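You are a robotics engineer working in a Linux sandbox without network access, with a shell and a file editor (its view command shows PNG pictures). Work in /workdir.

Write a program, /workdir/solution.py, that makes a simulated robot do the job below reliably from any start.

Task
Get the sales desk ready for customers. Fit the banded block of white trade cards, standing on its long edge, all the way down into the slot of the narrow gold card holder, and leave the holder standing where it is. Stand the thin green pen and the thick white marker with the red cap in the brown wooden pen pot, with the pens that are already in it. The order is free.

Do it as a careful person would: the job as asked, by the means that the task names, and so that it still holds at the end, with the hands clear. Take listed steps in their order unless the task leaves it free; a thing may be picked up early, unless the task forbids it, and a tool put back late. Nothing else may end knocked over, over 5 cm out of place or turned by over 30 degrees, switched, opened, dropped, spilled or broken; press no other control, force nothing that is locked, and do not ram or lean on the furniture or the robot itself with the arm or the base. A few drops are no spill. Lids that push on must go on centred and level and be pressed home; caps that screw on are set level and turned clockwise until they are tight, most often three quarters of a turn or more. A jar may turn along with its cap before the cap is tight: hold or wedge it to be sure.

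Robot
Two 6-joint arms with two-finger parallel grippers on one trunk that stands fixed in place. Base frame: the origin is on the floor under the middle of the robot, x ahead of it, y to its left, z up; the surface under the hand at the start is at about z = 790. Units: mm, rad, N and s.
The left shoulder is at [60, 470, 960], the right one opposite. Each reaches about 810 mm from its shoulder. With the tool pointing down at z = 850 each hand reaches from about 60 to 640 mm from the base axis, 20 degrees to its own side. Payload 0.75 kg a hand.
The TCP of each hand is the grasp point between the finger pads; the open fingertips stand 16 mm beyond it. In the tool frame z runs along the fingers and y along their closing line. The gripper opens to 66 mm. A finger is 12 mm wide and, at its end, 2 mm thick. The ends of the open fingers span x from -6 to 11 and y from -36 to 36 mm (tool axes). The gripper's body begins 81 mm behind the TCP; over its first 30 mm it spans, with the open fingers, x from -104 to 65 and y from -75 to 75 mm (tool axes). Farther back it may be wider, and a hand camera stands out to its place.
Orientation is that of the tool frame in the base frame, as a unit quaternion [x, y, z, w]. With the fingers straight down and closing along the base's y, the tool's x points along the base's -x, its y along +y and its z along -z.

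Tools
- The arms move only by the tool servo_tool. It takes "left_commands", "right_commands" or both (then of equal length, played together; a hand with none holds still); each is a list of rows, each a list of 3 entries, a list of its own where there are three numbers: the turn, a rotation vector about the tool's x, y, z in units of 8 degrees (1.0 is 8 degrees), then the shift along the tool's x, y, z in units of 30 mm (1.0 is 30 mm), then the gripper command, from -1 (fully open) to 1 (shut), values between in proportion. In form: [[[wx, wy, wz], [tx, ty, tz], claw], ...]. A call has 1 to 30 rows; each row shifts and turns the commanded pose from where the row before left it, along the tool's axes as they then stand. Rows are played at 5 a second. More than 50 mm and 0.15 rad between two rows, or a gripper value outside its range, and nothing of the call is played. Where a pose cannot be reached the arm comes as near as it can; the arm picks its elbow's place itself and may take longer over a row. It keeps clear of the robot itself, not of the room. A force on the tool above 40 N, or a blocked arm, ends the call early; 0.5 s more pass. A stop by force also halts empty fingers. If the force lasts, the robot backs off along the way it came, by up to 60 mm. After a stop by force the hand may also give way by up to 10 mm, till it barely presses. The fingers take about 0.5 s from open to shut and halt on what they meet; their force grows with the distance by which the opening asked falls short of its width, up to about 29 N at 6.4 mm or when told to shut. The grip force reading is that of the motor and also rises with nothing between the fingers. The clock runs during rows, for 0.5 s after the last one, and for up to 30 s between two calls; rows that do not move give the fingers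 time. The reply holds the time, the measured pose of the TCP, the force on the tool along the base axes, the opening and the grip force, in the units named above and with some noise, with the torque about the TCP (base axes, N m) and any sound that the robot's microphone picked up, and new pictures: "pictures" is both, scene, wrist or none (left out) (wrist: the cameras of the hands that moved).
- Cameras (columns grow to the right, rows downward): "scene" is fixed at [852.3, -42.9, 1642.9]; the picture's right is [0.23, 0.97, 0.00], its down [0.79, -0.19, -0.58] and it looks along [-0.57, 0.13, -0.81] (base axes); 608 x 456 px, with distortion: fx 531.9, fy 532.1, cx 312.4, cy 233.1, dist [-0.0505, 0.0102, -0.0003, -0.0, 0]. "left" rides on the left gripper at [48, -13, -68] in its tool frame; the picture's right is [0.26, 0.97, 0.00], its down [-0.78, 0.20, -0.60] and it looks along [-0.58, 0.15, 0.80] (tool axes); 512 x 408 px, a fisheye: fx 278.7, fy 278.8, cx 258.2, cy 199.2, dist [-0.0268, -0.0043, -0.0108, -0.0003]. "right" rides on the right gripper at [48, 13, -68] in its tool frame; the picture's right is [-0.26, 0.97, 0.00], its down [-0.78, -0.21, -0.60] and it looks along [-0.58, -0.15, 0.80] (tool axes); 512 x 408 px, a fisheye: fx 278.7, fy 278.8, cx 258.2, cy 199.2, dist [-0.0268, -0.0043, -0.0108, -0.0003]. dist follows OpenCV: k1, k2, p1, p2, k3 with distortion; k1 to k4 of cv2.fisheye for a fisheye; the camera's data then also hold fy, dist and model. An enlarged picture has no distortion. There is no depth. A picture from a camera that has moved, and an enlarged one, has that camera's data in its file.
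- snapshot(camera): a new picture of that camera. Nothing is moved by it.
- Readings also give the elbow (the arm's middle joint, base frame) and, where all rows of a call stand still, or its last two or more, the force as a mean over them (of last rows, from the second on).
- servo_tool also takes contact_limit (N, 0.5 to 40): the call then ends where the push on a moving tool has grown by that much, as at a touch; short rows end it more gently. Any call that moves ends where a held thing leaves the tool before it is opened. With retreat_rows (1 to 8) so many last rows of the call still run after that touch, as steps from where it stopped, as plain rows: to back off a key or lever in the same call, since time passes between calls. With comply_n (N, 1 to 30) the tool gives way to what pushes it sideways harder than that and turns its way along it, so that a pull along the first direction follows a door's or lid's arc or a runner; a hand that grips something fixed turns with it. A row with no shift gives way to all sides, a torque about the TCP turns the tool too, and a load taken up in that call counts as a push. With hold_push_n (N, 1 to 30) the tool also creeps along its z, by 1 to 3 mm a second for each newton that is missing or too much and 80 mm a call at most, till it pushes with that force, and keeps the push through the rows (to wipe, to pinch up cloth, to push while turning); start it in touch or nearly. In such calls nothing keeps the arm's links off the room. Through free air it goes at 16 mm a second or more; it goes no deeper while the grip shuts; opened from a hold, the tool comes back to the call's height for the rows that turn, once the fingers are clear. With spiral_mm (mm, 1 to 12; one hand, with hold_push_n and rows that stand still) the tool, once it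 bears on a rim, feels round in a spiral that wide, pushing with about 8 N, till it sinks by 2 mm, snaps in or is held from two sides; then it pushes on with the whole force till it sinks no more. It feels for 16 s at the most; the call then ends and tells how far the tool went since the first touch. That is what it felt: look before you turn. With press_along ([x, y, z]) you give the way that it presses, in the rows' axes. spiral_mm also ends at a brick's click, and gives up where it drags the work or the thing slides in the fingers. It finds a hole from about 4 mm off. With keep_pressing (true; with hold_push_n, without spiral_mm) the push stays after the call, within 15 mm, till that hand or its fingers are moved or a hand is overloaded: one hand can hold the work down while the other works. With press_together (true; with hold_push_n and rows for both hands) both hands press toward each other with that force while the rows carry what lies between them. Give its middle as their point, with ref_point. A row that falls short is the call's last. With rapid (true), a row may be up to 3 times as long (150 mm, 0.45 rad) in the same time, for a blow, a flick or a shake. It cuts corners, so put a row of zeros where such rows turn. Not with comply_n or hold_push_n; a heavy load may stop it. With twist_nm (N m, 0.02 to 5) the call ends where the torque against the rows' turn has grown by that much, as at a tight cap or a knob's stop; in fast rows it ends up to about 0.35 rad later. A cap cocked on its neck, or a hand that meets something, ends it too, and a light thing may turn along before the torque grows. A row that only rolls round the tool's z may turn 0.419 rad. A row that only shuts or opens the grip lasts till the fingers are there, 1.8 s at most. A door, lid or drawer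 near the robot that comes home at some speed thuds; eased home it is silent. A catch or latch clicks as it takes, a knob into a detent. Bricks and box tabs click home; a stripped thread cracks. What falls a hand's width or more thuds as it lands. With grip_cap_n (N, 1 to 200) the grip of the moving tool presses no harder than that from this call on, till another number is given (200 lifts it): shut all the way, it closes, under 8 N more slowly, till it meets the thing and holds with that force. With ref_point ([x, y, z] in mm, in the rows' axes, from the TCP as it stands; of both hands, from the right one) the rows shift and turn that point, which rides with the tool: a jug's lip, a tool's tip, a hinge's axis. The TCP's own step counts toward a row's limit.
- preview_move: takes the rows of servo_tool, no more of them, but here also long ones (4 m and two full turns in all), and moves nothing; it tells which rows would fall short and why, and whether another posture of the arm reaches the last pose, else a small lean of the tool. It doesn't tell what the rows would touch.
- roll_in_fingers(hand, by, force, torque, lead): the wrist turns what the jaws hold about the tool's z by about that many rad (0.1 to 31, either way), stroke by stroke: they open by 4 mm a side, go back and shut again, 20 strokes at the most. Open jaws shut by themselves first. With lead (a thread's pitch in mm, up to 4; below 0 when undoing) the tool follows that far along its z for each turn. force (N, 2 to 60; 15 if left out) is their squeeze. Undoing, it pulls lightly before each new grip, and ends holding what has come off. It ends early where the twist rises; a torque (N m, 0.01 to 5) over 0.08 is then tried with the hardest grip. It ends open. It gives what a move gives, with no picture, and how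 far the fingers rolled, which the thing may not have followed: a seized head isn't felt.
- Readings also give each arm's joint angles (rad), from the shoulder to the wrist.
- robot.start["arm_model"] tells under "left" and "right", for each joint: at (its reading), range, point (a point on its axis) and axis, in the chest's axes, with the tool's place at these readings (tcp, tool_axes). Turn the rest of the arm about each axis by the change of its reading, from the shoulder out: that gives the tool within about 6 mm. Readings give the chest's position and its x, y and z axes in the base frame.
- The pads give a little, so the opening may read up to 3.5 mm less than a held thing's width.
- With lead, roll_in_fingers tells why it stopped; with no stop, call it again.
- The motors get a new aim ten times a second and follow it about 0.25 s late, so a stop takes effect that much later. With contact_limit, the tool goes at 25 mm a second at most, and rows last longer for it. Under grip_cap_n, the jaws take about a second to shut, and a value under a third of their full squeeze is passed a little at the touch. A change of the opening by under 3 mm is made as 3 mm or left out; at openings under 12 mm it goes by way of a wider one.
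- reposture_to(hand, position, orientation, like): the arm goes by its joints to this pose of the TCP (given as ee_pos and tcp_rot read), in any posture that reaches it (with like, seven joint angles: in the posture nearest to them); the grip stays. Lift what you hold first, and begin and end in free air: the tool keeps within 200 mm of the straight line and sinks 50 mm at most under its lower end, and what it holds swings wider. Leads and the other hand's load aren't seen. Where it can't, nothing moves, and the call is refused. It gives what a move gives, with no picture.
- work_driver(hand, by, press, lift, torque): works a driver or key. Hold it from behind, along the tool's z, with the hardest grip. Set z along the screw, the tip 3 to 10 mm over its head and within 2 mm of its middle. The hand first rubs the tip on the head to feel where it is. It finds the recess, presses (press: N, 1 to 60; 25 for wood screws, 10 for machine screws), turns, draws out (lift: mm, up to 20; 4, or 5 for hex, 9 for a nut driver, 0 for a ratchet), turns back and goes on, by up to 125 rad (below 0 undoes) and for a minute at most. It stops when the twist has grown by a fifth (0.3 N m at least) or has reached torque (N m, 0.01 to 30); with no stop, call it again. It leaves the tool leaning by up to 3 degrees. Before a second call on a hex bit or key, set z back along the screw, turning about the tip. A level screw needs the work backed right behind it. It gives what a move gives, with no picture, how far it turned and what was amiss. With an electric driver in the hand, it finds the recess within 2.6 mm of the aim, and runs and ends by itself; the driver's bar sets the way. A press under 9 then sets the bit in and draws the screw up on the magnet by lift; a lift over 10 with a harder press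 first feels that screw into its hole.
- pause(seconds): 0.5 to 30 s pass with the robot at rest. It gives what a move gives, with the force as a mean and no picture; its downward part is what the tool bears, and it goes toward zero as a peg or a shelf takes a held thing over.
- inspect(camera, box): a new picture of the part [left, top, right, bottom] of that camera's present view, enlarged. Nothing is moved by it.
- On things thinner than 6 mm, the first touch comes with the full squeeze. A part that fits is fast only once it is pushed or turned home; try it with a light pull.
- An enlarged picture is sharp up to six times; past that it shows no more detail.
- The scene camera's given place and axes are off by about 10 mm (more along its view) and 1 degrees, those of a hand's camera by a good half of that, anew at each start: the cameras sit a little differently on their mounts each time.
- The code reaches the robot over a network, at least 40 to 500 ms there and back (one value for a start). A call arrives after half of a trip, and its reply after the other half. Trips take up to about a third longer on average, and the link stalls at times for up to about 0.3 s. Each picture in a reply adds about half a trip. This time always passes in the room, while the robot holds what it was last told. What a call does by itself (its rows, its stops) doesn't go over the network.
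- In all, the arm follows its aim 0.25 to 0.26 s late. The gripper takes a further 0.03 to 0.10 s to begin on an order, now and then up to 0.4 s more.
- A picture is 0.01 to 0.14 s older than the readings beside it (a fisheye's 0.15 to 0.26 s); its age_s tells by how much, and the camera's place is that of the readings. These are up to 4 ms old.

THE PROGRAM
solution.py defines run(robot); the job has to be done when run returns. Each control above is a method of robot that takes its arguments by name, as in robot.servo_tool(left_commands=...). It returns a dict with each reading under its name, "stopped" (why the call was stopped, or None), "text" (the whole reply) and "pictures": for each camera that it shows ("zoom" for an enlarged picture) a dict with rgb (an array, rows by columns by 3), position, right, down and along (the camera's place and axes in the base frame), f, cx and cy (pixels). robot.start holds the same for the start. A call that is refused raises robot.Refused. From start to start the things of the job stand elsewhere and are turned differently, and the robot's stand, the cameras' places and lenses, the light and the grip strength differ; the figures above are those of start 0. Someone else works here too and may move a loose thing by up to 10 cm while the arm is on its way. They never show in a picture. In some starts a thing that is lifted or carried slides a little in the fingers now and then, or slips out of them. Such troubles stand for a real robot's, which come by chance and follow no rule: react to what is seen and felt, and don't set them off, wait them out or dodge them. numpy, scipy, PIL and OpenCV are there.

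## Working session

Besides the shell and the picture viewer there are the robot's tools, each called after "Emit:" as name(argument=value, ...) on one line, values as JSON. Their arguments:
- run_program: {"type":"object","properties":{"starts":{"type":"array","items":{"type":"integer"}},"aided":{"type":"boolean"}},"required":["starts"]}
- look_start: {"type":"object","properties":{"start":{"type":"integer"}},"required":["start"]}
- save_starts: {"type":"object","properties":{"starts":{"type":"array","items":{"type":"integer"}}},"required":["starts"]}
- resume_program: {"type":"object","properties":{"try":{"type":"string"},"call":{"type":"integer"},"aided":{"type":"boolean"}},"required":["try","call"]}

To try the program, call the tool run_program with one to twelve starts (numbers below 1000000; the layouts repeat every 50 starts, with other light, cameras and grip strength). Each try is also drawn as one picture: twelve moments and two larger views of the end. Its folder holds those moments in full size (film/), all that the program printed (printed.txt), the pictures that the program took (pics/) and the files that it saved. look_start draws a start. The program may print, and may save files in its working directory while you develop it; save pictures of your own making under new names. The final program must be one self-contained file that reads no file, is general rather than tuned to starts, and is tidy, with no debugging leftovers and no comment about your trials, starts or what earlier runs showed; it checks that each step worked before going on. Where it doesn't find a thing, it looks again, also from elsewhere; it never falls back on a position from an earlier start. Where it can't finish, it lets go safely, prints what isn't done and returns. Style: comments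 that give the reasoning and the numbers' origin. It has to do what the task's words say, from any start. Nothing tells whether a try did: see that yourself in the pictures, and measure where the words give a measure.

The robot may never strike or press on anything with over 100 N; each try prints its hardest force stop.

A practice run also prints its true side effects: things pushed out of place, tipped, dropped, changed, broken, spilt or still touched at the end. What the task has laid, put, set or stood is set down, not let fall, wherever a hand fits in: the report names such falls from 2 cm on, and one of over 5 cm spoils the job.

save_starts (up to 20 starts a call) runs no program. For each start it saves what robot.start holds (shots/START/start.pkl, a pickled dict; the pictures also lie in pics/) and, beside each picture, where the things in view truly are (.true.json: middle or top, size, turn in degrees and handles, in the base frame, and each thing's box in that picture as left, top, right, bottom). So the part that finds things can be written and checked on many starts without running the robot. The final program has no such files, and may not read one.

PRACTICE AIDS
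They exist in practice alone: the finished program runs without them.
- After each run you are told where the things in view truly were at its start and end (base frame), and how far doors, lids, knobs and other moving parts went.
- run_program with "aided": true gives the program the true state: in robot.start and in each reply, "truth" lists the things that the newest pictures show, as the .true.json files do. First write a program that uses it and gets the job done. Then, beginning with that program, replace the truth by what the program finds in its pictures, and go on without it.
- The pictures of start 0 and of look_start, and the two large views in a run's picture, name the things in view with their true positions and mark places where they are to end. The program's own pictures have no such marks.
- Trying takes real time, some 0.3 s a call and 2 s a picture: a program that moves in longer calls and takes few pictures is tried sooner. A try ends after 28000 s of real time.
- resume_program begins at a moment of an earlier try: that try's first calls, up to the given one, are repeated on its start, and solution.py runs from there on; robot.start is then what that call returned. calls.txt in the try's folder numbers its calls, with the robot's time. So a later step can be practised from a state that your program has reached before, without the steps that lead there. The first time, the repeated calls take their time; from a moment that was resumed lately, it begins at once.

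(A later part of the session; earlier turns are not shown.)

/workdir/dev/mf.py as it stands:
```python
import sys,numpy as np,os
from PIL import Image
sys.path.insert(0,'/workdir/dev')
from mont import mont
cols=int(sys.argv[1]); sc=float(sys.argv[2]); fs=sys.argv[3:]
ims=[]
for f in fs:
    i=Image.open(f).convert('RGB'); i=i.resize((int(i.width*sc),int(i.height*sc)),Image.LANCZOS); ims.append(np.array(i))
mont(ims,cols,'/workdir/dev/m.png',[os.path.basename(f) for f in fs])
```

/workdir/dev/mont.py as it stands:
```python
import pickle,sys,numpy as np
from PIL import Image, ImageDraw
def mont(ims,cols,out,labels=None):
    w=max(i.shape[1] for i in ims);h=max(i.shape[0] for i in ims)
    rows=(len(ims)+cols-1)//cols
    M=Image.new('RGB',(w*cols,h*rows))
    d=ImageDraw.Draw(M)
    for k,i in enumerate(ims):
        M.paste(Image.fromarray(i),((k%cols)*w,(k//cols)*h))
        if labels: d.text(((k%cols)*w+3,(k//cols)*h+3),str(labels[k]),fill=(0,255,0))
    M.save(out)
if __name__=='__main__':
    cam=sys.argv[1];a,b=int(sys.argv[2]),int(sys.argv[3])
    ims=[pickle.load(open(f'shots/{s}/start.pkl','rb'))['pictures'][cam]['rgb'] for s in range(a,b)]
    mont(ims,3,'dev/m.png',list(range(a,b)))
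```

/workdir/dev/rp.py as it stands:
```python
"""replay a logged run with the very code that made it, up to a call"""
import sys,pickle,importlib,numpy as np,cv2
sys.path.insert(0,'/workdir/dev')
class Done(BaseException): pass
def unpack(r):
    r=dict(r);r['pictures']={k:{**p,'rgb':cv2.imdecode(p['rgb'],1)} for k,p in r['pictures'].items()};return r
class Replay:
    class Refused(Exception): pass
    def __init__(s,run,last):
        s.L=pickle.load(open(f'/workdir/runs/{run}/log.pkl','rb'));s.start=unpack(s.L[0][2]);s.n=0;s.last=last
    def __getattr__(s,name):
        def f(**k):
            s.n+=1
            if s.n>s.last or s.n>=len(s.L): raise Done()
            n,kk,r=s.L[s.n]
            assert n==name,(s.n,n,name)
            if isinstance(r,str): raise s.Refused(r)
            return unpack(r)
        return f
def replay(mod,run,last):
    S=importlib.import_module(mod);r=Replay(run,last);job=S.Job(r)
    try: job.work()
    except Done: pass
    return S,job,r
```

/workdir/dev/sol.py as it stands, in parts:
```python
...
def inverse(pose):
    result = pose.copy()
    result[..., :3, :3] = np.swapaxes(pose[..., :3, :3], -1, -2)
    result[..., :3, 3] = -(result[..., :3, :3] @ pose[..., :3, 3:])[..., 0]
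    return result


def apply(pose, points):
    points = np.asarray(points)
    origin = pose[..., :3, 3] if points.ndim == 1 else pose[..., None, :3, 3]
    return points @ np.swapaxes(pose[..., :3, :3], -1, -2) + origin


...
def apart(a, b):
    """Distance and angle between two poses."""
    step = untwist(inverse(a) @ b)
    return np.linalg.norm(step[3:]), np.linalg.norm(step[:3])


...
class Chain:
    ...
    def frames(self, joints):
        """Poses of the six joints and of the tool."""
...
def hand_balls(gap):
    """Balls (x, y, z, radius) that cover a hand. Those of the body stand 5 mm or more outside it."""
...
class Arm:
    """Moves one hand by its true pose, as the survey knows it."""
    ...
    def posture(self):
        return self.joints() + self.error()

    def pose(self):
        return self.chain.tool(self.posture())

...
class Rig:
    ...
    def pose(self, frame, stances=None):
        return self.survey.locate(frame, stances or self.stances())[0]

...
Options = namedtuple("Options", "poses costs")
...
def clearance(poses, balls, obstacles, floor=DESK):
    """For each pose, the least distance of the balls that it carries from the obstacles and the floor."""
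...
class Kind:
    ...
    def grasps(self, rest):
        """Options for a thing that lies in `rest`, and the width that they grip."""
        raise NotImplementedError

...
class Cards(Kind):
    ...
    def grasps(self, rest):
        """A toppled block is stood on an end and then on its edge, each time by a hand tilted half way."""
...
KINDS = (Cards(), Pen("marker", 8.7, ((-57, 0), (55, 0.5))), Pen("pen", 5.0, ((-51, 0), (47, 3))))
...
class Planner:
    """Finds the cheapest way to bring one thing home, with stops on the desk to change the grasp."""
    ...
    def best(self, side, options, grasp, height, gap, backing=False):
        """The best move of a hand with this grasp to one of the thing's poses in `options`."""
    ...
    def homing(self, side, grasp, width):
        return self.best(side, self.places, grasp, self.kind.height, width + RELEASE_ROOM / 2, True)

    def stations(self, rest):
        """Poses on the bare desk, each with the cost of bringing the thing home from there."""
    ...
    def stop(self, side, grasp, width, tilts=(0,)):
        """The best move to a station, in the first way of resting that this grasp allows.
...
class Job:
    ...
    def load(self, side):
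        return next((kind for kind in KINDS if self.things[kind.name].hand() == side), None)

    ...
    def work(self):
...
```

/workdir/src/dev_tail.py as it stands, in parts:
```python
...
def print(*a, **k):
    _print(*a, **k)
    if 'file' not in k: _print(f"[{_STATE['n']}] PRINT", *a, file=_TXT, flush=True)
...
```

Emit:
run_program(starts=[11,20,28,29,14,1], aided=true)

```text
start 11: the program ran to its end; ended at 802 s after 465 calls; force stops 0; side effects: none; picture: runs/010_start11/film.png
truly, at the start (base frame, mm): banded trade cards middle [468.0, -111.0, 817.0], turned -72.0 degrees; card holder middle [612.0, -82.0, 817.0], turned 104.0 degrees; pen middle [457.0, 125.0, 795.0], turned -124.0 degrees; marker pen middle [537.0, -365.0, 799.0], turned -119.0 degrees; pen middle [638.0, 240.0, 871.0], turned -157.0 degrees; pen middle [673.0, 226.0, 871.0], turned -67.0 degrees; pen middle [652.0, 274.0, 871.0], turned 113.0 degrees; pen pot middle [663.0, 250.0, 847.0], turned 90.0 degrees; pen middle [687.0, 260.0, 871.0], turned 23.0 degrees; monitor middle [780.0, -200.0, 995.0], turned -90.0 degrees; desk cash drawer middle [515.0, -22.0, 651.0], slid to 0.0 (shut 0.0, open 304.0); monitor power switch middle [725.0, -280.0, 807.0], turned to -7.0 degrees (shut -7.0, open 7.0)
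truly, at the end (base frame, mm): banded trade cards middle [516.0, 0.0, 817.0], turned 90.0 degrees; card holder middle [618.0, -79.0, 817.0], turned 103.0 degrees; pen middle [638.0, 262.0, 866.0], turned -21.0 degrees; pen pot top [662.0, 250.0, 796.0], turned 90.0 degrees; marker pen middle [655.0, 229.0, 863.0], turned -23.0 degrees; pen middle [638.0, 240.0, 871.0], turned -157.0 degrees; pen middle [652.0, 274.0, 871.0], turned 113.0 degrees; pen pot middle [662.0, 250.0, 847.0], turned 90.0 degrees; pen middle [673.0, 226.0, 871.0], turned -67.0 degrees; pen middle [687.0, 260.0, 871.0], turned 23.0 degrees
truly, parts that move: desk cash drawer slides from 0 (shut) to 304 (open) mm: 0 at the start, 0 to 0 on the way, 0 at the end; monitor power switch turns from -7 (shut) to 7 (open) degrees: -7 at the start, -7 to -7 on the way, -7 at the end; desk keyboard tray slides from 0 (shut) to 240 (open) mm: 0 at the start, 0 to 0 on the way, 0 at the end
Setback: the right arm was stopped: stopped in row 7 (right hand): the held thing left the tool; the commanded pose is now the measured one.
Setback: the right hand is held up on its way down.
Setback: the right hand is held up on its way down.
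Setback: the right hand is held up on its way down.
Setback: the right arm was stopped: stopped in row 8 (right hand): the held thing left the tool; the commanded pose is now the measured one.
Setback: the right arm was stopped: stopped in row 6 (right hand): the held thing left the tool; the commanded pose is now the measured one.
Setback: the left arm was stopped: stopped in row 8 (left hand): the held thing left the tool; the commanded pose is now the measured one.
Setback: the right arm was stopped: stopped in row 8 (right hand): the held thing left the tool; the commanded pose is now the measured one.
EXCEPTION {self.side}_commands": rows})["stopped"]
              ~~~~~~~~~~~~~^^^^^^^^^^^^^^^^^^^^^^^^^^^^^^^^^^^^^^^^^^^^^^^^^
  File "solution.py", line 892, in call
    reply = getattr(self.robot, name)(**arguments)
  File "solution.py", line 1973, in f
    if _STATE['n'] > 750 or time.time() - _T0 > 2200: raise _Stop()
                                                      ^^^^^^^^^^^^^
<run_path>._Stop

start 20: the program ran to its end; ended at 385 s after 266 calls; force stops 0; side effects: none; picture: runs/010_start20/film.png
truly, at the start (base frame, mm): banded trade cards middle [540.0, 9.0, 817.0], turned -141.0 degrees; card holder middle [379.0, -35.0, 817.0], turned -91.0 degrees; pen middle [415.0, 165.0, 795.0], turned -176.0 degrees; marker pen middle [541.0, -221.0, 799.0], turned 128.0 degrees; pen middle [588.0, 240.0, 871.0], turned -157.0 degrees; pen middle [602.0, 274.0, 871.0], turned 113.0 degrees; pen middle [623.0, 226.0, 871.0], turned -67.0 degrees; pen pot middle [613.0, 250.0, 847.0], turned 90.0 degrees; pen middle [637.0, 260.0, 871.0], turned 23.0 degrees; monitor middle [730.0, -200.0, 995.0], turned -90.0 degrees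; desk cash drawer middle [465.0, -22.0, 651.0], slid to 0.0 (shut 0.0, open 304.0)
truly, at the end (base frame, mm): banded trade cards middle [382.0, -35.0, 820.0], turned -91.0 degrees; card holder middle [379.0, -35.0, 817.0], turned -91.0 degrees; pen middle [585.0, 260.0, 867.0], turned 154.0 degrees; pen pot top [613.0, 250.0, 796.0], turned 90.0 degrees; marker pen middle [622.0, 269.0, 863.0], turned -15.0 degrees; pen middle [588.0, 240.0, 871.0], turned -157.0 degrees; pen middle [602.0, 274.0, 871.0], turned 113.0 degrees; pen pot middle [613.0, 250.0, 847.0], turned 90.0 degrees; pen middle [623.0, 226.0, 871.0], turned -67.0 degrees; pen middle [637.0, 258.0, 871.0], turned 27.0 degrees
truly, parts that move: desk cash drawer slides from 0 (shut) to 304 (open) mm: 0 at the start, 0 to 0 on the way, 0 at the end; desk keyboard tray slides from 0 (shut) to 240 (open) mm: 0 at the start, 0 to 0 on the way, 0 at the end; monitor power switch turns from -7 (shut) to 7 (open) degrees: -7 at the start, -7 to -7 on the way, -7 at the end
The cards: seen in the holder.
The marker: seen in the pot.
The pen: seen in the pot.

start 28: the program ran to its end; ended at 360 s after 256 calls; force stops 0; side effects: none; picture: runs/010_start28/film.png
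truly, at the start (base frame, mm): banded trade cards middle [503.0, -180.0, 817.0], turned -47.0 degrees; card holder middle [391.0, 12.0, 817.0], turned 172.0 degrees; pen middle [474.0, 89.0, 795.0], turned 82.0 degrees; marker pen middle [410.0, -379.0, 799.0], turned -162.0 degrees; pen middle [588.0, 190.0, 871.0], turned -157.0 degrees; pen middle [602.0, 224.0, 871.0], turned 113.0 degrees; pen middle [623.0, 176.0, 871.0], turned -67.0 degrees; pen pot middle [613.0, 200.0, 847.0], turned 90.0 degrees; pen middle [637.0, 210.0, 871.0], turned 23.0 degrees; desk cash drawer middle [465.0, -72.0, 651.0], slid to 0.0 (shut 0.0, open 304.0); monitor middle [730.0, -250.0, 995.0], turned -90.0 degrees
truly, at the end (base frame, mm): banded trade cards middle [391.0, 12.0, 820.0], turned 172.0 degrees; card holder middle [391.0, 12.0, 817.0], turned 173.0 degrees; pen middle [585.0, 199.0, 866.0], turned -148.0 degrees; pen pot top [613.0, 200.0, 796.0], turned 90.0 degrees; marker pen middle [606.0, 184.0, 863.0], turned -19.0 degrees; pen middle [602.0, 224.0, 871.0], turned 113.0 degrees; pen middle [588.0, 189.0, 871.0], turned -150.0 degrees; pen pot middle [612.0, 200.0, 847.0], turned 90.0 degrees; pen middle [637.0, 210.0, 871.0], turned 23.0 degrees; pen middle [631.0, 179.0, 870.0], turned -69.0 degrees; monitor power switch middle [675.0, -330.0, 807.0], turned to -7.0 degrees (shut -7.0, open 7.0)
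truly, parts that move: desk cash drawer slides from 0 (shut) to 304 (open) mm: 0 at the start, 0 to 0 on the way, 0 at the end; monitor power switch turns from -7 (shut) to 7 (open) degrees: -7 at the start, -7 to -7 on the way, -7 at the end; desk keyboard tray slides from 0 (shut) to 240 (open) mm: 0 at the start, 0 to 0 on the way, 0 at the end; side cabinet top drawer slides from 0 (shut) to 360 (open) mm: 0 at the start, 0 to 0 on the way, 0 at the end
The cards: seen in the holder.
The marker: seen in the pot.
The pen: seen in the pot.

start 29: the program ran to its end; ended at 564 s after 418 calls; force stops 0; side effects: none; picture: runs/010_start29/film.png
truly, at the start (base frame, mm): banded trade cards middle [366.0, -100.0, 817.0], turned 72.0 degrees; card holder middle [416.0, 84.0, 817.0], turned -2.0 degrees; pen middle [528.0, 105.0, 795.0], turned -82.0 degrees; pen pot top [613.0, 200.0, 796.0], turned 90.0 degrees; marker pen middle [434.0, -300.0, 799.0], turned -1.0 degrees; pen middle [588.0, 190.0, 871.0], turned -157.0 degrees; pen middle [602.0, 224.0, 871.0], turned 113.0 degrees; pen middle [623.0, 176.0, 871.0], turned -67.0 degrees; pen pot middle [613.0, 200.0, 847.0], turned 90.0 degrees; pen middle [637.0, 210.0, 871.0], turned 23.0 degrees; desk cash drawer middle [465.0, -72.0, 651.0], slid to 0.0 (shut 0.0, open 304.0)
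truly, at the end (base frame, mm): banded trade cards middle [414.0, 86.0, 820.0], turned 180.0 degrees; card holder middle [416.0, 84.0, 817.0], turned -2.0 degrees; pen middle [528.0, 105.0, 795.0], turned -82.0 degrees; pen pot top [613.0, 200.0, 796.0], turned 90.0 degrees; marker pen middle [594.0, 209.0, 863.0], turned -15.0 degrees; pen middle [605.0, 225.0, 871.0], turned 114.0 degrees; pen middle [589.0, 189.0, 871.0], turned -158.0 degrees; pen pot middle [613.0, 200.0, 847.0], turned 90.0 degrees; pen middle [637.0, 210.0, 871.0], turned 23.0 degrees; pen middle [623.0, 176.0, 871.0], turned -67.0 degrees
truly, parts that move: desk cash drawer slides from 0 (shut) to 304 (open) mm: 0 at the start, 0 to 0 on the way, 0 at the end; side cabinet top drawer slides from 0 (shut) to 360 (open) mm: 0 at the start, 0 to 0 on the way, 0 at the end; monitor power switch turns from -7 (shut) to 7 (open) degrees: -7 at the start, -7 to -7 on the way, -7 at the end
Setback: the left hand is held up on its way down.
Setback: the left hand is held up on its way down.
Setback: the left hand is held up on its way down.
Setback: the left hand is held up on its way down.
Setback: the left hand is held up on its way down.
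Setback: the left hand is held up on its way down.
Setback: the left hand is held up on its way down.
Setback: the left hand is held up on its way down.
Setback: the left hand is held up on its way down.
Setback: the left hand is held up on its way down.
Setback: the left hand is held up on its way down.
Setback: the left hand is held up on its way down.
The cards: seen in the holder.
The marker: seen in the pot.
The pen: NOT in the pot.

start 14: the program ran to its end; ended at 445 s after 267 calls; force stops 0; side effects: none; picture: runs/010_start14/film.png
truly, at the start (base frame, mm): banded trade cards middle [512.0, -115.0, 817.0], turned 176.0 degrees; card holder middle [458.0, 73.0, 817.0], turned -93.0 degrees; pen middle [481.0, 276.0, 795.0], turned -8.0 degrees; marker pen middle [514.0, -320.0, 799.0], turned -148.0 degrees; pen middle [588.0, 290.0, 871.0], turned -157.0 degrees; pen middle [623.0, 276.0, 871.0], turned -67.0 degrees; pen middle [602.0, 324.0, 871.0], turned 113.0 degrees
truly, at the end (base frame, mm): banded trade cards middle [461.0, 71.0, 820.0], turned -94.0 degrees; card holder middle [458.0, 73.0, 817.0], turned -93.0 degrees; pen middle [602.0, 271.0, 867.0], turned 69.0 degrees; pen pot top [613.0, 300.0, 796.0], turned 90.0 degrees; marker pen middle [595.0, 307.0, 863.0], turned 75.0 degrees; pen middle [589.0, 288.0, 871.0], turned -158.0 degrees; pen middle [611.0, 328.0, 870.0], turned 117.0 degrees; pen middle [623.0, 276.0, 871.0], turned -67.0 degrees; pen pot middle [612.0, 300.0, 847.0], turned 90.0 degrees; pen middle [637.0, 310.0, 871.0], turned 23.0 degrees; desk keyboard tray middle [487.0, -431.0, 662.0], slid to 0.0 (shut 0.0, open 240.0)
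truly, parts that move: desk keyboard tray slides from 0 (shut) to 240 (open) mm: 0 at the start, 0 to 0 on the way, 0 at the end; desk cash drawer slides from 0 (shut) to 304 (open) mm: 0 at the start, 0 to 0 on the way, 0 at the end; monitor power switch turns from -7 (shut) to 7 (open) degrees: -7 at the start, -7 to -7 on the way, -7 at the end; side cabinet top drawer slides from 0 (shut) to 360 (open) mm: 0 at the start, 0 to 0 on the way, 0 at the end
The cards: seen in the holder.
The marker: seen in the pot.
The pen: seen in the pot.

start 1: the program ran to its end; ended at 620 s after 401 calls; force stops 0; side effects: none; picture: runs/010_start1/film.png
truly, at the start (base frame, mm): banded trade cards middle [398.0, -157.0, 817.0], turned 83.0 degrees; card holder middle [404.0, 122.0, 817.0], turned 163.0 degrees; pen middle [535.0, 160.0, 795.0], turned 79.0 degrees; marker pen middle [516.0, -266.0, 799.0], turned -166.0 degrees; pen middle [588.0, 290.0, 871.0], turned -157.0 degrees; pen middle [623.0, 276.0, 871.0], turned -67.0 degrees; pen middle [602.0, 324.0, 871.0], turned 113.0 degrees; pen pot middle [613.0, 300.0, 847.0], turned 90.0 degrees; pen middle [637.0, 310.0, 871.0], turned 23.0 degrees; desk cash drawer middle [465.0, 28.0, 651.0], slid to 0.0 (shut 0.0, open 304.0)
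truly, at the end (base frame, mm): banded trade cards middle [403.0, 120.0, 820.0], turned 162.0 degrees; card holder middle [404.0, 122.0, 817.0], turned 163.0 degrees; pen middle [589.0, 315.0, 866.0], turned -23.0 degrees; pen pot top [613.0, 300.0, 796.0], turned 90.0 degrees; marker pen middle [634.0, 292.0, 863.0], turned 99.0 degrees; pen middle [588.0, 290.0, 871.0], turned -157.0 degrees; pen middle [602.0, 324.0, 871.0], turned 113.0 degrees; pen middle [623.0, 276.0, 871.0], turned -67.0 degrees; pen pot middle [613.0, 300.0, 847.0], turned 90.0 degrees; pen middle [636.0, 310.0, 871.0], turned 23.0 degrees; desk keyboard tray middle [487.0, -431.0, 662.0], slid to 0.0 (shut 0.0, open 240.0)
truly, parts that move: desk cash drawer slides from 0 (shut) to 304 (open) mm: 0 at the start, 0 to 0 on the way, 0 at the end; desk keyboard tray slides from 0 (shut) to 240 (open) mm: 0 at the start, 0 to 0 on the way, 0 at the end; monitor power switch turns from -7 (shut) to 7 (open) degrees: -7 at the start, -7 to -7 on the way, -7 at the end
Setback: the left arm was stopped: stopped in row 8 (left hand): the held thing left the tool; the commanded pose is now the measured one.
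Setback: the left arm was stopped: stopped in row 8 (left hand): the held thing left the tool; the commanded pose is now the measured one.
Setback: the left arm was stopped: stopped in row 7 (left hand): the held thing left the tool; the commanded pose is now the measured one.
The cards: seen in the holder.
The marker: seen in the pot.
The pen: seen in the pot.
```

```bash
cd /workdir; tail -qn1 runs/010_*/dev.txt; grep -v "hidden\|#[0-9]* " runs/010_start11/dev.txt | cut -c1-210 | head -90
```

```text
[401 620s] END real 1749 cpu 92 MB 323
[466 802s] END real 2210 cpu 137 MB 368
[267 445s] END real 1324 cpu 48 MB 289
[266 385s] END real 1143 cpu 49 MB 282
[256 360s] END real 1123 cpu 49 MB 281
[418 564s] END real 1625 cpu 90 MB 309
[11 18s] MONITOR [ 790. -220.] [  5.4 -20.5]
[28 59s] MONITOR [ 780. -220.] [  4.2 -25.8]
[47 102s] MONITOR [ 770. -205.] [-5.1 -7. ]
[47 102s] PREPARED spots 108 
   left off [ 0.1 -0.5  0.7 -0.1  0.7  1.7] mount [ 40.7 -14.9 -56.5] 
   right off [ 0.1 -0.1  0.3 -0.4  1.4 -2.7] mount [ 50.   15.2 -64.5]
[52 102s] PLAN cards 22.0 r 1.1 p[ 467. -129.  845.] tilt30 hd108 q[ 32.  66. -91.] | HOME r 20.9 p[ 611. -101.  862.] tilt36 hd73 q[ 27.  67. -88.]
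[56 121s] grip right 44 -> 43.9
[59 126s] lowered right [0.5 0.6 1. ] 0.2deg F [2.8, 1.0, 5.9] misses 1.0/-0 1.9/-1 0.8/1
[61 129s] grip right 0 -> 19.1
[62 131s] STOPPED servo_tool stopped in row 7 (right hand): the held thing left the tool; the commanded pose is now the measured one
[62] PRINT Setback: the right arm was stopped: stopped in row 7 (right hand): the held thing left the tool; the commanded pose is now the measured one.
[64 134s] grip right 22 -> 22.0
[72 143s] PLAN cards 22.0 r 1.1 p[ 469. -134.  845.] tilt30 hd108 q[ 32.  67. -92.] | HOME r 20.9 p[ 611. -101.  862.] tilt35 hd73 q[ 27.  67. -88.]
[76 159s] grip right 44 -> 43.9
[78 162s] lowered right [-0.2  0.4 -1.1] 0.4deg F [3.8, 1.1, 5.4] misses 1.4/-0 0.7/-1
[80 165s] grip right 0 -> 19.1
[91 179s] lowered right [-0.3 -0.1 -3.1] 0.3deg F [34.7, 15.5, -1.4] misses 0.6/-1 0.6/-0 1.4/3 0.5/-3
[101] PRINT Setback: the right hand is held up on its way down.
[103 195s] IS_HOME cards False [ -0.6 -11.  103.9]
[103 195s] ONWARD True r 22.0 p[ 612. -102.  861.] tilt39 hd75 q[ 32.  65. -92.]
[113 207s] lowered right [-0.3 -0.5 -0.8] 0.2deg F [34.3, 15.2, -1.1] misses 0.7/3 0.8/-3 0.9/-1 0.6/-0 2.3/8 2.9/8 2.2/-9 1.3/-3 1.0/-4 1.5/-2 0.6/-1
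[120] PRINT Setback: the right hand is held up on its way down.
[122 220s] IS_HOME cards False [ -0.1 -11.5 106.4]
[122 220s] ONWARD True r 23.6 p[ 612. -102.  860.] tilt39 hd76 q[ 32.  66. -92.]
[130 230s] lowered right [-1.4  0.9 -3.4] 0.5deg F [3.6, 1.2, 4.6] misses 0.9/1 2.3/0 2.2/9 1.4/-7 2.1/2 1.7/-3
[140] PRINT Setback: the right hand is held up on its way down.
[142 246s] IS_HOME cards False [  0.9  -8.9 102.1]
[142 246s] ONWARD True r 24.2 p[ 613. -102.  860.] tilt39 hd76 q[ 33.  66. -93.]
[148 249s] ONWARD False r 31.4 p[520.  12. 835.] tilt34 hd45 q[-1. 42.  2.]
[157 269s] lowered right [-0.2  0.6  1.7] 0.3deg F [1.6, 2.6, 5.4] misses 0.7/2 1.5/-3 1.2/1 0.9/-1 2.6/8 2.0/9 2.6/-11 1.2/-0 1.0/0 1.1/1 0.6/2
[159 271s] grip right 44 -> 44.3
[161 276s] LET GO cards False
[161 276s] IS_HOME cards False [125.1  48.7  27.8]
[166 277s] PLAN cards 24.6 r 1.6 p[522.  13. 844.] tilt40 hd45 q[-1. 33.  2.] | HOME r 22.9 p[ 621. -105.  862.] tilt44 hd80 q[ 39.  68. -95.]
[172 290s] grip right 44 -> 44.3
[175 294s] lowered right [-0.5  0.9 -0.4] 0.5deg F [2.1, 2.9, 5.8] misses 0.7/2 0.6/-0 0.4/-1 0.3/1 1.0/-0
[177 297s] grip right 0 -> 19.1
[178 300s] STOPPED servo_tool stopped in row 8 (right hand): the held thing left the tool; the commanded pose is now the measured one
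[178] PRINT Setback: the right arm was stopped: stopped in row 8 (right hand): the held thing left the tool; the commanded pose is now the measured one.
[180 303s] grip right 22 -> 22.0
[196 329s] POTPENS 15-24 108-117 195-207 294-297 doubt 3.6585845947265625
[196 329s] PLAN marker 12.8 r 0.0 p[ 563. -313.  807.] tilt0 hd62 q[  0.  71. -44.] | relay r 12.8 p[458. -90. 806.] tilt0 hd-120 q[  -0.   76. -106.]
[202 345s] grip right 41 -> 41.0
[204 348s] lowered right [0.7 1.  0.9] 0.1deg F [3.7, 1.4, 5.5] misses 1.5/1 1.2/1
[206 351s] grip right 0 -> 15.8
[208 356s] STOPPED servo_tool stopped in row 6 (right hand): the held thing left the tool; the commanded pose is now the measured one
[208] PRINT Setback: the right arm was stopped: stopped in row 6 (right hand): the held thing left the tool; the commanded pose is now the measured one.
[210 359s] grip right 22 -> 22.0
[213 359s] POTPENS 15-24 108-117 195-207 294-297 doubt 3.6568336486816406
[220 371s] PLAN marker 12.8 r 0.0 p[ 565. -297.  807.] tilt0 hd64 q[  0.  73. -46.] | relay r 12.8 p[458. -90. 806.] tilt0 hd-120 q[  -0.   76. -106.]
[226 384s] grip right 41 -> 41.8
[228 388s] lowered right [-0.  -0.  -0.7] 0.3deg F [-0.1, -0.7, 6.4] misses 0.2/-1 1.1/-1 0.5/-1
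[230 390s] grip right 0 -> 15.8
[239 405s] lowered right [ 1.4 -0.9  0.7] 0.4deg F [2.6, 2.8, 5.6] misses 0.4/-2 1.9/1 0.9/-1 1.7/1
[241 407s] grip right 41 -> 41.8
[243 411s] LET GO marker False
[243 411s] IS_HOME marker False [-146.5 -371.3    8.4]
[248 412s] POTPENS 15-24 108-117 195-207 294-297 doubt 3.65639591217041
[248 412s] PLAN marker 5.8 l 2.7 p[454. -88. 803.] tilt45 hd-30 q[ -39.   36. -124.] | HOME l 3.2 p[645. 225. 942.] tilt45 hd-17 q[-7. 56.  5.]
[255 433s] grip left 41 -> 41.0
[260 440s] lowered left [-0.   0.2  0.7] 0.3deg F [-3.2, 3.4, 5.3] misses 1.0/-2 0.7/-1 1.0/-4 1.4/-4 0.6/-1 0.7/-1 0.6/1
[262 442s] grip left 0 -> 15.8
[275 465s] lowered left [0.3 0.  0.6] 0.3deg F [25.8, -12.2, 6.8] misses 0.8/-1 0.6/-0 1.1/-3 0.6/-0 0.5/1
[286 479s] lowered left [-0.3 -1.3  0.1] 0.3deg F [3.3, -1.4, 5.4] misses 0.7/-1 0.5/1 0.5/1 0.6/-0 1.1/1 1.0/-0 1.3/0
[288 482s] grip left 24 -> 24.8
[290 486s] LET GO marker [ -8.2 -25.4  86.2]
[297 493s] IS_HOME marker True [ -8.2 -25.4  86.2]
[313 525s] POTPENS 36-45 108-117 186-195 291-297 doubt 5.328125
[313 525s] PLAN pen 12.6 l 2.5 p[483. 171. 808.] tilt30 hd-124 q[  31.   75. -109.] | HOME l 10.0 p[617. 274. 925.] tilt65 hd-30 q[ 49.  19. 126.]
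[319 540s] grip left 34 -> 33.8
[322 545s] lowered left [0.2 0.3 0.9] 0.2deg F [3.9, -1.1, 7.8] misses 1.6/-0 1.2/-0 2.0/-2 1.1/-2 0.4/1
[324 547s] grip left 0 -> 11.2
[325 550s] STOPPED servo_tool stopped in row 8 (left hand): the held thing left the tool; the commanded pose is now the measured one
[325] PRINT Setback: the left arm was stopped: stopped in row 8 (left hand): the held thing left the tool; the commanded pose is now the measured one.
[327 554s] grip left 22 -> 22.0
[335 568s] POTPENS 24-33 108-117 195-204 294-297 doubt 3.424560546875
[339 575s] PLAN pen 7.3 l 2.6 p[483. 176. 808.] tilt30 hd-122 q[  31.   74. -109.] | HOME l 4.8 p[616. 272. 925.] tilt65 hd-35 q[-124.  -24.  -64.]
[345 589s] grip left 34 -> 33.8
[348 593s] lowered left [-0.1 -0.1  0.5] 0.2deg F [5.5, 0.8, 8.0] misses 0.7/1 0.6/-0 0.4/0
[350 596s] grip left 0 -> 8.6
[358 609s] ONWARD True l 5.7 p[616. 273. 924.] tilt59 hd-34 q[-141.  -29.  -47.]
[367 623s] lowered left [-0.2 -0.9  0.1] 0.2deg F [-0.6, -0.5, 3.9] misses 0.9/-3 1.1/1 1.5/0 0.9/0
[377 637s] lowered left [ 0.5 -0.5  0.7] 0.4deg F [2.5, -1.1, 4.8] misses 0.8/-3 0.6/2 0.7/1 0.6/2 0.5/-0 0.9/-1 0.8/1
[379 639s] grip left 17 -> 16.9
[381 644s] LET GO pen [-24.4  10.7  81.5]
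[389 656s] IS_HOME pen True [-24.4  10.7  81.5]
[393 656s] IS_HOME marker True [ -8.2 -25.4  86.2]
[401 670s] PLAN cards 24.7 r 1.8 p[519. -23. 844.] tilt40 hd57 q[ 20.  31. -31.] | HOME r 22.9 p[ 619. -104.  862.] tilt44 hd81 q[ 39.  68. -95.]
[405 685s] grip right 44 -> 43.6
```

```bash
cd /workdir; grep -v "hidden\|#[0-9]* " runs/010_start29/dev.txt | cut -c1-210 | sed -n '18,42p'; grep "pen/" runs/010_start29/dev.txt | cut -c1-170 | sed -n '1,12p'
```

```text
[116 164s] POTPENS 15-24 111-117 207-216 294-297 doubt 1.87890625
[116 164s] PLAN marker 12.2 r 0.0 p[ 440. -295.  807.] tilt0 hd-0 q[-0. 56. 25.] | relay r 12.2 p[ 452. -123.  806.] tilt0 hd30 q[ -0.  71. 102.]
[122 177s] grip right 41 -> 40.9
[126 182s] lowered right [-0.2 -0.4  0.4] 0.4deg F [2.5, 0.5, 6.9] misses 1.0/-0 0.5/1 0.4/1 1.6/0 0.4/-0 0.7/0
[128 184s] grip right 0 -> 15.8
[137 196s] lowered right [ 0.6 -0.1 -0.3] 0.1deg F [4.9, 4.0, 7.2] misses 2.2/-1 2.1/-0 1.5/0 0.6/-0
[139 199s] grip right 41 -> 41.8
[141 202s] LET GO marker False
[141 202s] IS_HOME marker False [-157.9 -326.6    9.5]
[146 203s] POTPENS 15-24 111-117 207-216 294-297 doubt 1.6533203125
[146 203s] PLAN marker 5.2 l 0.7 p[420. -69. 808.] tilt30 hd-60 q[ 4. 42. -7.] | HOME l 4.5 p[572. 217. 926.] tilt63 hd-10 q[125. -25.  63.]
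[153 223s] grip left 41 -> 40.9
[157 228s] lowered left [-0.6 -0.1 -0.4] 0.3deg F [3.5, -4.1, 5.4] misses 0.4/-2 0.2/-2 1.5/-4 0.8/-3 0.9/0 0.6/-0
[159 230s] grip left 0 -> 15.8
[172 250s] lowered left [ 1.9 -0.6  1.3] 0.3deg F [1.0, -1.8, 6.2] misses 1.4/-2 0.8/1 0.6/1 0.4/2 1.9/1
[184 263s] lowered left [-0.2  0.1  0.4] 0.1deg F [1.9, -0.4, 5.4] misses 0.8/-1 1.1/0 0.8/1 0.6/1 1.4/-1 0.7/0 0.5/-0 0.2/0
[186 265s] grip left 24 -> 24.8
[188 269s] LET GO marker [-21.7   8.3  78.8]
[196 280s] IS_HOME marker True [-21.7   8.3  78.8]
[210 298s] POTPENS 24-24 87-96 198-246 264-267 291-300 doubt 2.05859375
[210 298s] PLAN pen 24.5 l 18.4 p[512. 166. 807.] tilt48 hd-63 q[  80.   28. -133.] | HOME l 6.1 p[627. 199. 931.] tilt40 hd-20 q[  -5.   62. -172.]
[216 311s] grip left 34 -> 34.0
[220] PRINT Setback: the left hand is held up on its way down.
[222 320s] IS_HOME pen False [-82.9 -97.    4.5]
[226 321s] POTPENS 24-24 87-96 198-246 264-267 291-300 doubt 1.4521484375
[8 0s] #8 pen/scene True q 0.84/0.83/1.00 mv 0,0 sg 61.7 sh 0.96 n 93 res 8 f96 at [533. 115. 795.] yaw -82 err [ 5.4  9.7 -0.1]
[59 79s] #32 pen/scene True q 0.86/0.87/1.00 mv 1,1 sg 1.6 sh 0.89 n 86 res 3 f96 at [527. 108. 795.] yaw -82 err [-1.3  2.7 -0.1]
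[103 139s] #50 pen/scene True q 0.86/0.86/1.00 mv 0,0 sg 1.2 sh 0.89 n 83 res 4 f96 at [527. 109. 795.] yaw -81 err [-1.   4.  -0.2]
[146 203s] #61 pen/scene True q 0.85/0.82/1.00 mv 0,0 sg 1.1 sh 0.89 n 83 res 3 f96 at [526. 108. 795.] yaw -81 err [-2.   3.5 -0.2]
[199 280s] #77 pen/scene True q 0.81/0.80/1.00 mv 1,0 sg 1.0 sh 0.93 n 75 res 15 f96 at [525. 108. 795.] yaw -81 err [-2.9  3.3 -0.3]
[215 310s] #81 pen/left True q 0.82/0.85/1.00 mv 5,0 sg 1.4 sh 0.89 n 80 res 0 f96 at [525. 108. 795.] yaw -82 err [-3.   3.4 -0.2]
[226 321s] #84 pen/scene True q 0.83/0.85/0.84 mv 1,1 sg 0.9 sh 0.93 n 70 res 11 f96 at [525. 109. 795.] yaw -82 err [-3.1  3.6 -0.2]
[229 327s] #85 pen/left True q 0.79/0.77/1.00 mv 2,0 sg 1.3 sh 0.86 n 78 res 1 f96 at [525. 109. 795.] yaw -82 err [-3.1  3.7 -0.3]
[240 338s] #88 pen/scene True q 0.87/0.87/0.80 mv 1,0 sg 0.9 sh 0.95 n 71 res 7 f96 at [525. 109. 795.] yaw -82 err [-3.2  3.8 -0.3]
[243 344s] #89 pen/left True q 0.81/0.84/1.00 mv 1,0 sg 1.3 sh 0.85 n 77 res 0 f96 at [525. 109. 795.] yaw -82 err [-3.2  3.8 -0.3]
[254 355s] #92 pen/scene True q 0.86/0.84/0.81 mv 2,0 sg 0.8 sh 0.93 n 70 res 6 f96 at [525. 109. 795.] yaw -82 err [-3.2  4.  -0.3]
[255 355s] #93 pen/left True q 0.80/0.82/1.00 mv 2,0 sg 0.5 sh 0.83 n 77 res 7 f96 at [525. 109. 795.] yaw -82 err [-3.2  4.  -0.4]
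```

```bash
cd /workdir; export OMP_NUM_THREADS=1; cat > dev/t31.py <<'EOF'
"""trace of a held thing against its home: run mod a b name"""
import sys;sys.path.insert(0,'/workdir/dev')
from rp import *
np.set_printoptions(precision=1,suppress=True,linewidth=200)
run,mod,a,b,name=sys.argv[1],sys.argv[2],int(sys.argv[3]),int(sys.argv[4]),sys.argv[5]
S=importlib.import_module(mod);r=Replay(run,b);job=S.Job(r)
old=S.Arm.slide
def slide(arm,t,*k):
    old(arm,t,*k)
    th=job.things[name]
    if r.n>=a and th.frame:
        H=S.inverse(job.scout.pose('holder' if name=='cards' else 'pot'));P=H@job.scout.pose(name)
        q=arm.posture();fr=arm.chain.frames(q);spare=606-np.linalg.norm(fr[4][:3,3]-arm.chain.shoulder)
        C=S.apply(P,th.shape.corners[:8]);C=C[np.argsort(C[:,2])][:4]
        print(r.n,'err',(H[:3,:3]@(arm.pose()-t)[:3,3]),'ang %.1f spare %.0f'%(S.apart(arm.pose(),t)[1]*57.3,spare),'lean %.0f'%(57.3*np.arcsin(P[2,1])),'low',*C,arm.rig.reply[arm.side+'_ft_force'])
S.Arm.slide=slide
try: job.work()
except Done: pass
EOF
timeout 500 python3 dev/t31.py 010_start11 sol010 88 142 cards | cut -c1-200
```

```text
Setback: the right arm was stopped: stopped in row 7 (right hand): the held thing left the tool; the commanded pose is now the measured one.
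89 err [ 0.1 -0.3 -0.5] ang 0.3 spare 16 lean -20 low [ 44.4 -10.1  83.7] [-45.6  -9.6  84. ] [ 44.3 -28.9  90.5] [-45.6 -28.4  90.8] [30.0, 15.5, -0.5]
90 err [-0.4 -1.4  2.9] ang 0.3 spare 17 lean -20 low [-45.8 -11.   79.3] [ 44.2 -11.4  79.3] [-45.9 -29.7  86.2] [ 44.1 -30.1  86.2] [17.2, 8.1, 2.6]
91 err [-0.   0.3 -3.1] ang 0.3 spare 19 lean -20 low [-45.3  -9.2  73.2] [44.7 -9.4 73.5] [-45.4 -28.   80.1] [ 44.6 -28.2  80.4] [34.7, 15.5, -1.4]
96 err [-0.2  0.6  2.8] ang 0.1 spare 18 lean -20 low [44.3 -8.9 79.1] [-45.7  -8.9  79.2] [ 44.3 -27.7  85.9] [-45.7 -27.7  86. ] [-16.8, -7.8, -5.0]
97 err [ 0.2  0.4 -2.7] ang 0.4 spare 21 lean -20 low [44.5 -8.2 61. ] [-45.5  -8.3  61.1] [ 44.5 -27.1  67.7] [-45.5 -27.1  67.8] [3.6, 1.8, 6.0]
98 err [ 0.6  0.5 -1.2] ang 0.4 spare 23 lean -20 low [-44.8  -8.2  47.2] [45.2 -8.  47.2] [-44.7 -27.1  53.9] [ 45.3 -26.8  53.9] [-7.4, -4.3, 3.7]
99 err [ 0.6  0.1 -0.4] ang 0.2 spare 25 lean -20 low [45.  -9.2 32.6] [-45.   -8.9  32.9] [ 45.  -28.   39.4] [-45.  -27.7  39.7] [6.0, 1.5, 5.7]
100 err [ 0.6 -2.3  8.2] ang 0.9 spare 26 lean -21 low [-44.4 -12.5  26.2] [ 45.6 -12.4  26.5] [-44.4 -31.1  33.3] [ 45.6 -31.1  33.6] [4.6, 2.4, 9.1]
101 err [ 1.1 -2.7  7.8] ang 1.3 spare 27 lean -21 low [-43.6 -13.1  25.6] [ 46.4 -13.   26.5] [-43.6 -31.8  32.8] [ 46.4 -31.7  33.7] [-0.4, -0.5, 9.0]
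Setback: the right hand is held up on its way down.
103 err [-1.2  1.5 -9.1] ang 1.1 spare 18 lean -20 low [ 44.3 -10.9  75. ] [-45.7 -11.   75.2] [ 44.4 -29.7  81.9] [-45.6 -29.8  82.2] [0.7, -0.3, -8.0]
110 err [ 0.7  1.2 -3.5] ang 0.2 spare 17 lean -20 low [45.3 -8.9 79.9] [-44.7  -8.8  80.1] [ 45.3 -27.7  86.7] [-44.7 -27.6  86.9] [-29.3, -12.6, -2.6]
111 err [ 0.1  0.8 -4.1] ang 0.5 spare 16 lean -20 low [-45.1  -9.   79.3] [44.9 -8.7 79.4] [-45.1 -27.8  86. ] [ 44.9 -27.5  86.1] [-28.7, -13.0, -1.9]
112 err [-1.4 -0.7 -2.5] ang 0.6 spare 15 lean -20 low [ 43.  -10.9  80.6] [-47.  -10.2  81.1] [ 42.9 -29.7  87.4] [-47.1 -29.1  87.8] [16.8, 6.9, -5.4]
113 err [-0.4  0.4 -0.8] ang 0.2 spare 17 lean -20 low [44.3 -9.4 74.6] [-45.7  -9.5  74.7] [ 44.3 -28.2  81.4] [-45.7 -28.3  81.4] [34.3, 15.2, -1.1]
118 err [0.7 0.2 0.8] ang 0.4 spare 21 lean -20 low [-44.4 -10.   56.3] [45.6 -9.5 56.9] [-44.3 -28.8  63.2] [ 45.7 -28.3  63.8] [2.8, 0.3, 4.8]
119 err [2.2 0.3 0. ] ang 0.2 spare 24 lean -20 low [-42.9  -9.7  36.3] [47.1 -9.5 36.4] [-42.9 -28.5  43.2] [ 47.1 -28.3  43.2] [-3.5, -1.9, 3.9]
120 err [ 1.1 -1.9  9.2] ang 0.9 spare 25 lean -21 low [-43.6 -12.5  26.2] [ 46.4 -12.4  26.7] [-43.6 -31.2  33.3] [ 46.4 -31.1  33.8] [6.5, 2.7, 10.2]
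Setback: the right hand is held up on its way down.
122 err [-1.2  0.6 -6.6] ang 0.7 spare 16 lean -20 low [ 44.8 -11.4  77.6] [-45.2 -11.6  77.7] [ 44.9 -30.2  84.5] [-45.1 -30.4  84.7] [1.3, 1.1, -9.1]
129 err [-1.  -1.9  2.5] ang 0.7 spare 16 lean -21 low [-46.1 -12.5  86. ] [ 43.9 -12.8  86.4] [-46.2 -31.2  93. ] [ 43.8 -31.5  93.4] [32.0, 15.6, -2.5]
130 err [ 1.2  1.2 -3.4] ang 0.5 spare 18 lean -20 low [-43.8  -8.4  71.9] [46.2 -8.7 72.3] [-43.9 -27.2  78.6] [ 46.1 -27.5  79. ] [3.6, 1.2, 4.6]
135 err [-0.3 -0.7  2.5] ang 0.4 spare 17 lean -20 low [-45.4 -11.1  77.9] [ 44.6 -10.8  78.2] [-45.3 -29.8  84.9] [ 44.7 -29.6  85.2] [-9.5, -3.1, 2.8]
136 err [ 0.3  0.8 -3.5] ang 0.8 spare 19 lean -19 low [-45.   -9.3  59.1] [45.  -8.9 59.3] [-44.9 -28.1  65.7] [ 45.1 -27.8  66. ] [5.3, 1.5, 4.5]
137 err [-1.1  0.5  0.9] ang 0.6 spare 22 lean -20 low [43.5 -9.5 48.2] [-46.5  -9.4  48.4] [ 43.5 -28.4  54.9] [-46.5 -28.3  55.1] [4.3, 1.3, 0.9]
138 err [-0.2  0.4 -1. ] ang 0.5 spare 24 lean -20 low [44.6 -9.6 31. ] [-45.4  -9.2  31.2] [ 44.5 -28.4  37.8] [-45.5 -28.1  37.9] [3.9, 1.4, 5.0]
139 err [ 0.6 -2.5  8. ] ang 1.3 spare 26 lean -21 low [-43.8 -13.4  25. ] [ 46.2 -13.4  26. ] [-43.9 -32.1  32.2] [ 46.1 -32.1  33.2] [17.8, 6.9, 12.5]
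140 err [ 1.  -1.7  8.7] ang 0.8 spare 25 lean -21 low [-43.7 -12.3  25.7] [ 46.3 -12.   26.1] [-43.7 -31.   32.8] [ 46.3 -30.7  33.2] [-23.8, -12.6, 5.8]
Setback: the right hand is held up on its way down.
142 err [ -1.1   2.4 -10.9] ang 1.1 spare 17 lean -20 low [45.7 -8.4 73. ] [-44.3  -8.9  73.6] [ 45.8 -27.3  79.8] [-44.2 -27.7  80.4] [0.7, 0.9, -8.5]
```

```bash
cd /workdir; export OMP_NUM_THREADS=1; cat > dev/t32.py <<'EOF'
import sys;sys.path.insert(0,'/workdir/dev')
from rp import *
np.set_printoptions(precision=1,suppress=True,linewidth=200)
S=importlib.import_module('sol010');r=Replay('010_start29',220);job=S.Job(r)
old=S.Arm.slide
def slide(arm,t,*k):
    old(arm,t,*k)
    if r.n>=215:
        print(r.n,(arm.pose()-t)[:3,3],'%.1f'%(S.apart(arm.pose(),t)[1]*57.3),arm.pose()[:3,3],arm.rig.reply[arm.side+'_ft_force'],arm.rig.reply[arm.side+'_ft_torque'])
S.Arm.slide=slide
op=S.Planner.pick
def pick(pl,pose):
    p=op(pl,pose)
    if r.n==210: pickle.dump((pl.obstacles,pl.free_spots,job.scout.pose('pot'),pose,p),open('/tmp/p29.pkl','wb'))
    return p
S.Planner.pick=pick
try: job.work()
except Done: pass
O,fs,H,pose,p=pickle.load(open('/tmp/p29.pkl','rb'))
B=S.hand_balls(34);T=job.arms['left'].pose()
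for T in (p.pick.tool,T):
    g=np.array([[S.clearance(T[None],b[None],[o],0)[0] for o in O] for b in B]);i,j=np.unravel_index(g.argmin(),g.shape)
    z=S.apply(T,B[:,:3])[:,2]-B[:,3]-790;k=54+z[54:].argmin()
    print('nearest',B[i],O[j].pose[:3,3],O[j].half,g.min(),'floor',B[k],z[k]);print(T[:3,:3]*10)
pl=S.Planner(S.KINDS[2],job.survey.chains,O,H,fs);st=pl.stations(S.KINDS[2].rests[0]);print(len(fs[0]),st.costs[:5])
G,w=S.KINDS[2].grasps(S.KINDS[2].rests[0])
for g,c in zip(*G):
    m=pl.best('left',S.Options(pose[None],np.array([c])),g,45,34)
    if np.isfinite(m.cost): print(g[:3,3],g[:3,2],'%.1f %.1f %.1f'%(m.cost,pl.homing('left',g,w).cost,pl.stop('left',g,w).cost))
EOF
timeout 500 python3 dev/t32.py | cut -c1-200; ls runs/010_start29/film | head -20
```

```text
217 [ 0.3 -0.6  0.4] 0.4 [511.6 164.4 835.3] [0.5, 0.8, 4.9] [-0.19, 0.12, -0.34]
218 [ 1.2 -1.3  0.6] 0.3 [512.9 164.4 821.3] [-10.0, 4.9, 6.5] [-0.25, 0.09, -0.34]
219 [ 1.7 -1.5  6.6] 0.9 [513.7 164.8 813.3] [-2.7, 2.8, 11.0] [-0.02, 0.25, -0.27]
220 [ 1.6 -1.5  6.5] 1.0 [513.6 164.8 813.2] [-8.0, 5.1, 14.3] [0.24, 0.15, 0.11]
Setback: the left hand is held up on its way down.
nearest [-19.5  58.  -98.   22. ] [607.9 205.4 847.8] [ 4.   0.  57.5] 10.51374088830444 floor [ 50.   0. -82.  30.] 8.050225665838752
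[[ 1.3  9.3  3.4]
 [ 7.4  1.4 -6.6]
 [-6.6  3.4 -6.7]]
nearest [-19.5  58.  -98.   22. ] [607.9 205.4 847.8] [ 4.   0.  57.5] 10.156095269970592 floor [ 48. -58. -98.  22.] 13.15304259636207
[[ 1.3  9.3  3.5]
 [ 7.3  1.5 -6.7]
 [-6.7  3.4 -6.5]]
121 [17.5 17.6 17.6 17.7 17.7]
00_0s.png
01_19s.png
02_47s.png
03_78s.png
04_114s.png
05_145s.png
06_183s.png
07_232s.png
08_293s.png
09_382s.png
10_472s.png
11_564s.png
```

```bash
cd /workdir; python3 - <<'EOF'
import cv2,glob
ims=[cv2.imread(f) for f in ['runs/010_start29/film/08_293s.png','runs/010_start29/film/09_382s.png','runs/010_start29/film/10_472s.png','runs/010_start29/film/06_183s.png']]
print([i.shape for i in ims])
EOF
python3 dev/mf.py 2 1 runs/010_start29/film/09_382s.png runs/010_start29/film/10_472s.png runs/010_start29/film/06_183s.png runs/010_start29/ov/088.jpg; ls runs/010_start29/pics | wc -l
```

```text
[(400, 640, 3), (400, 640, 3), (400, 640, 3), (400, 640, 3)]
306
```

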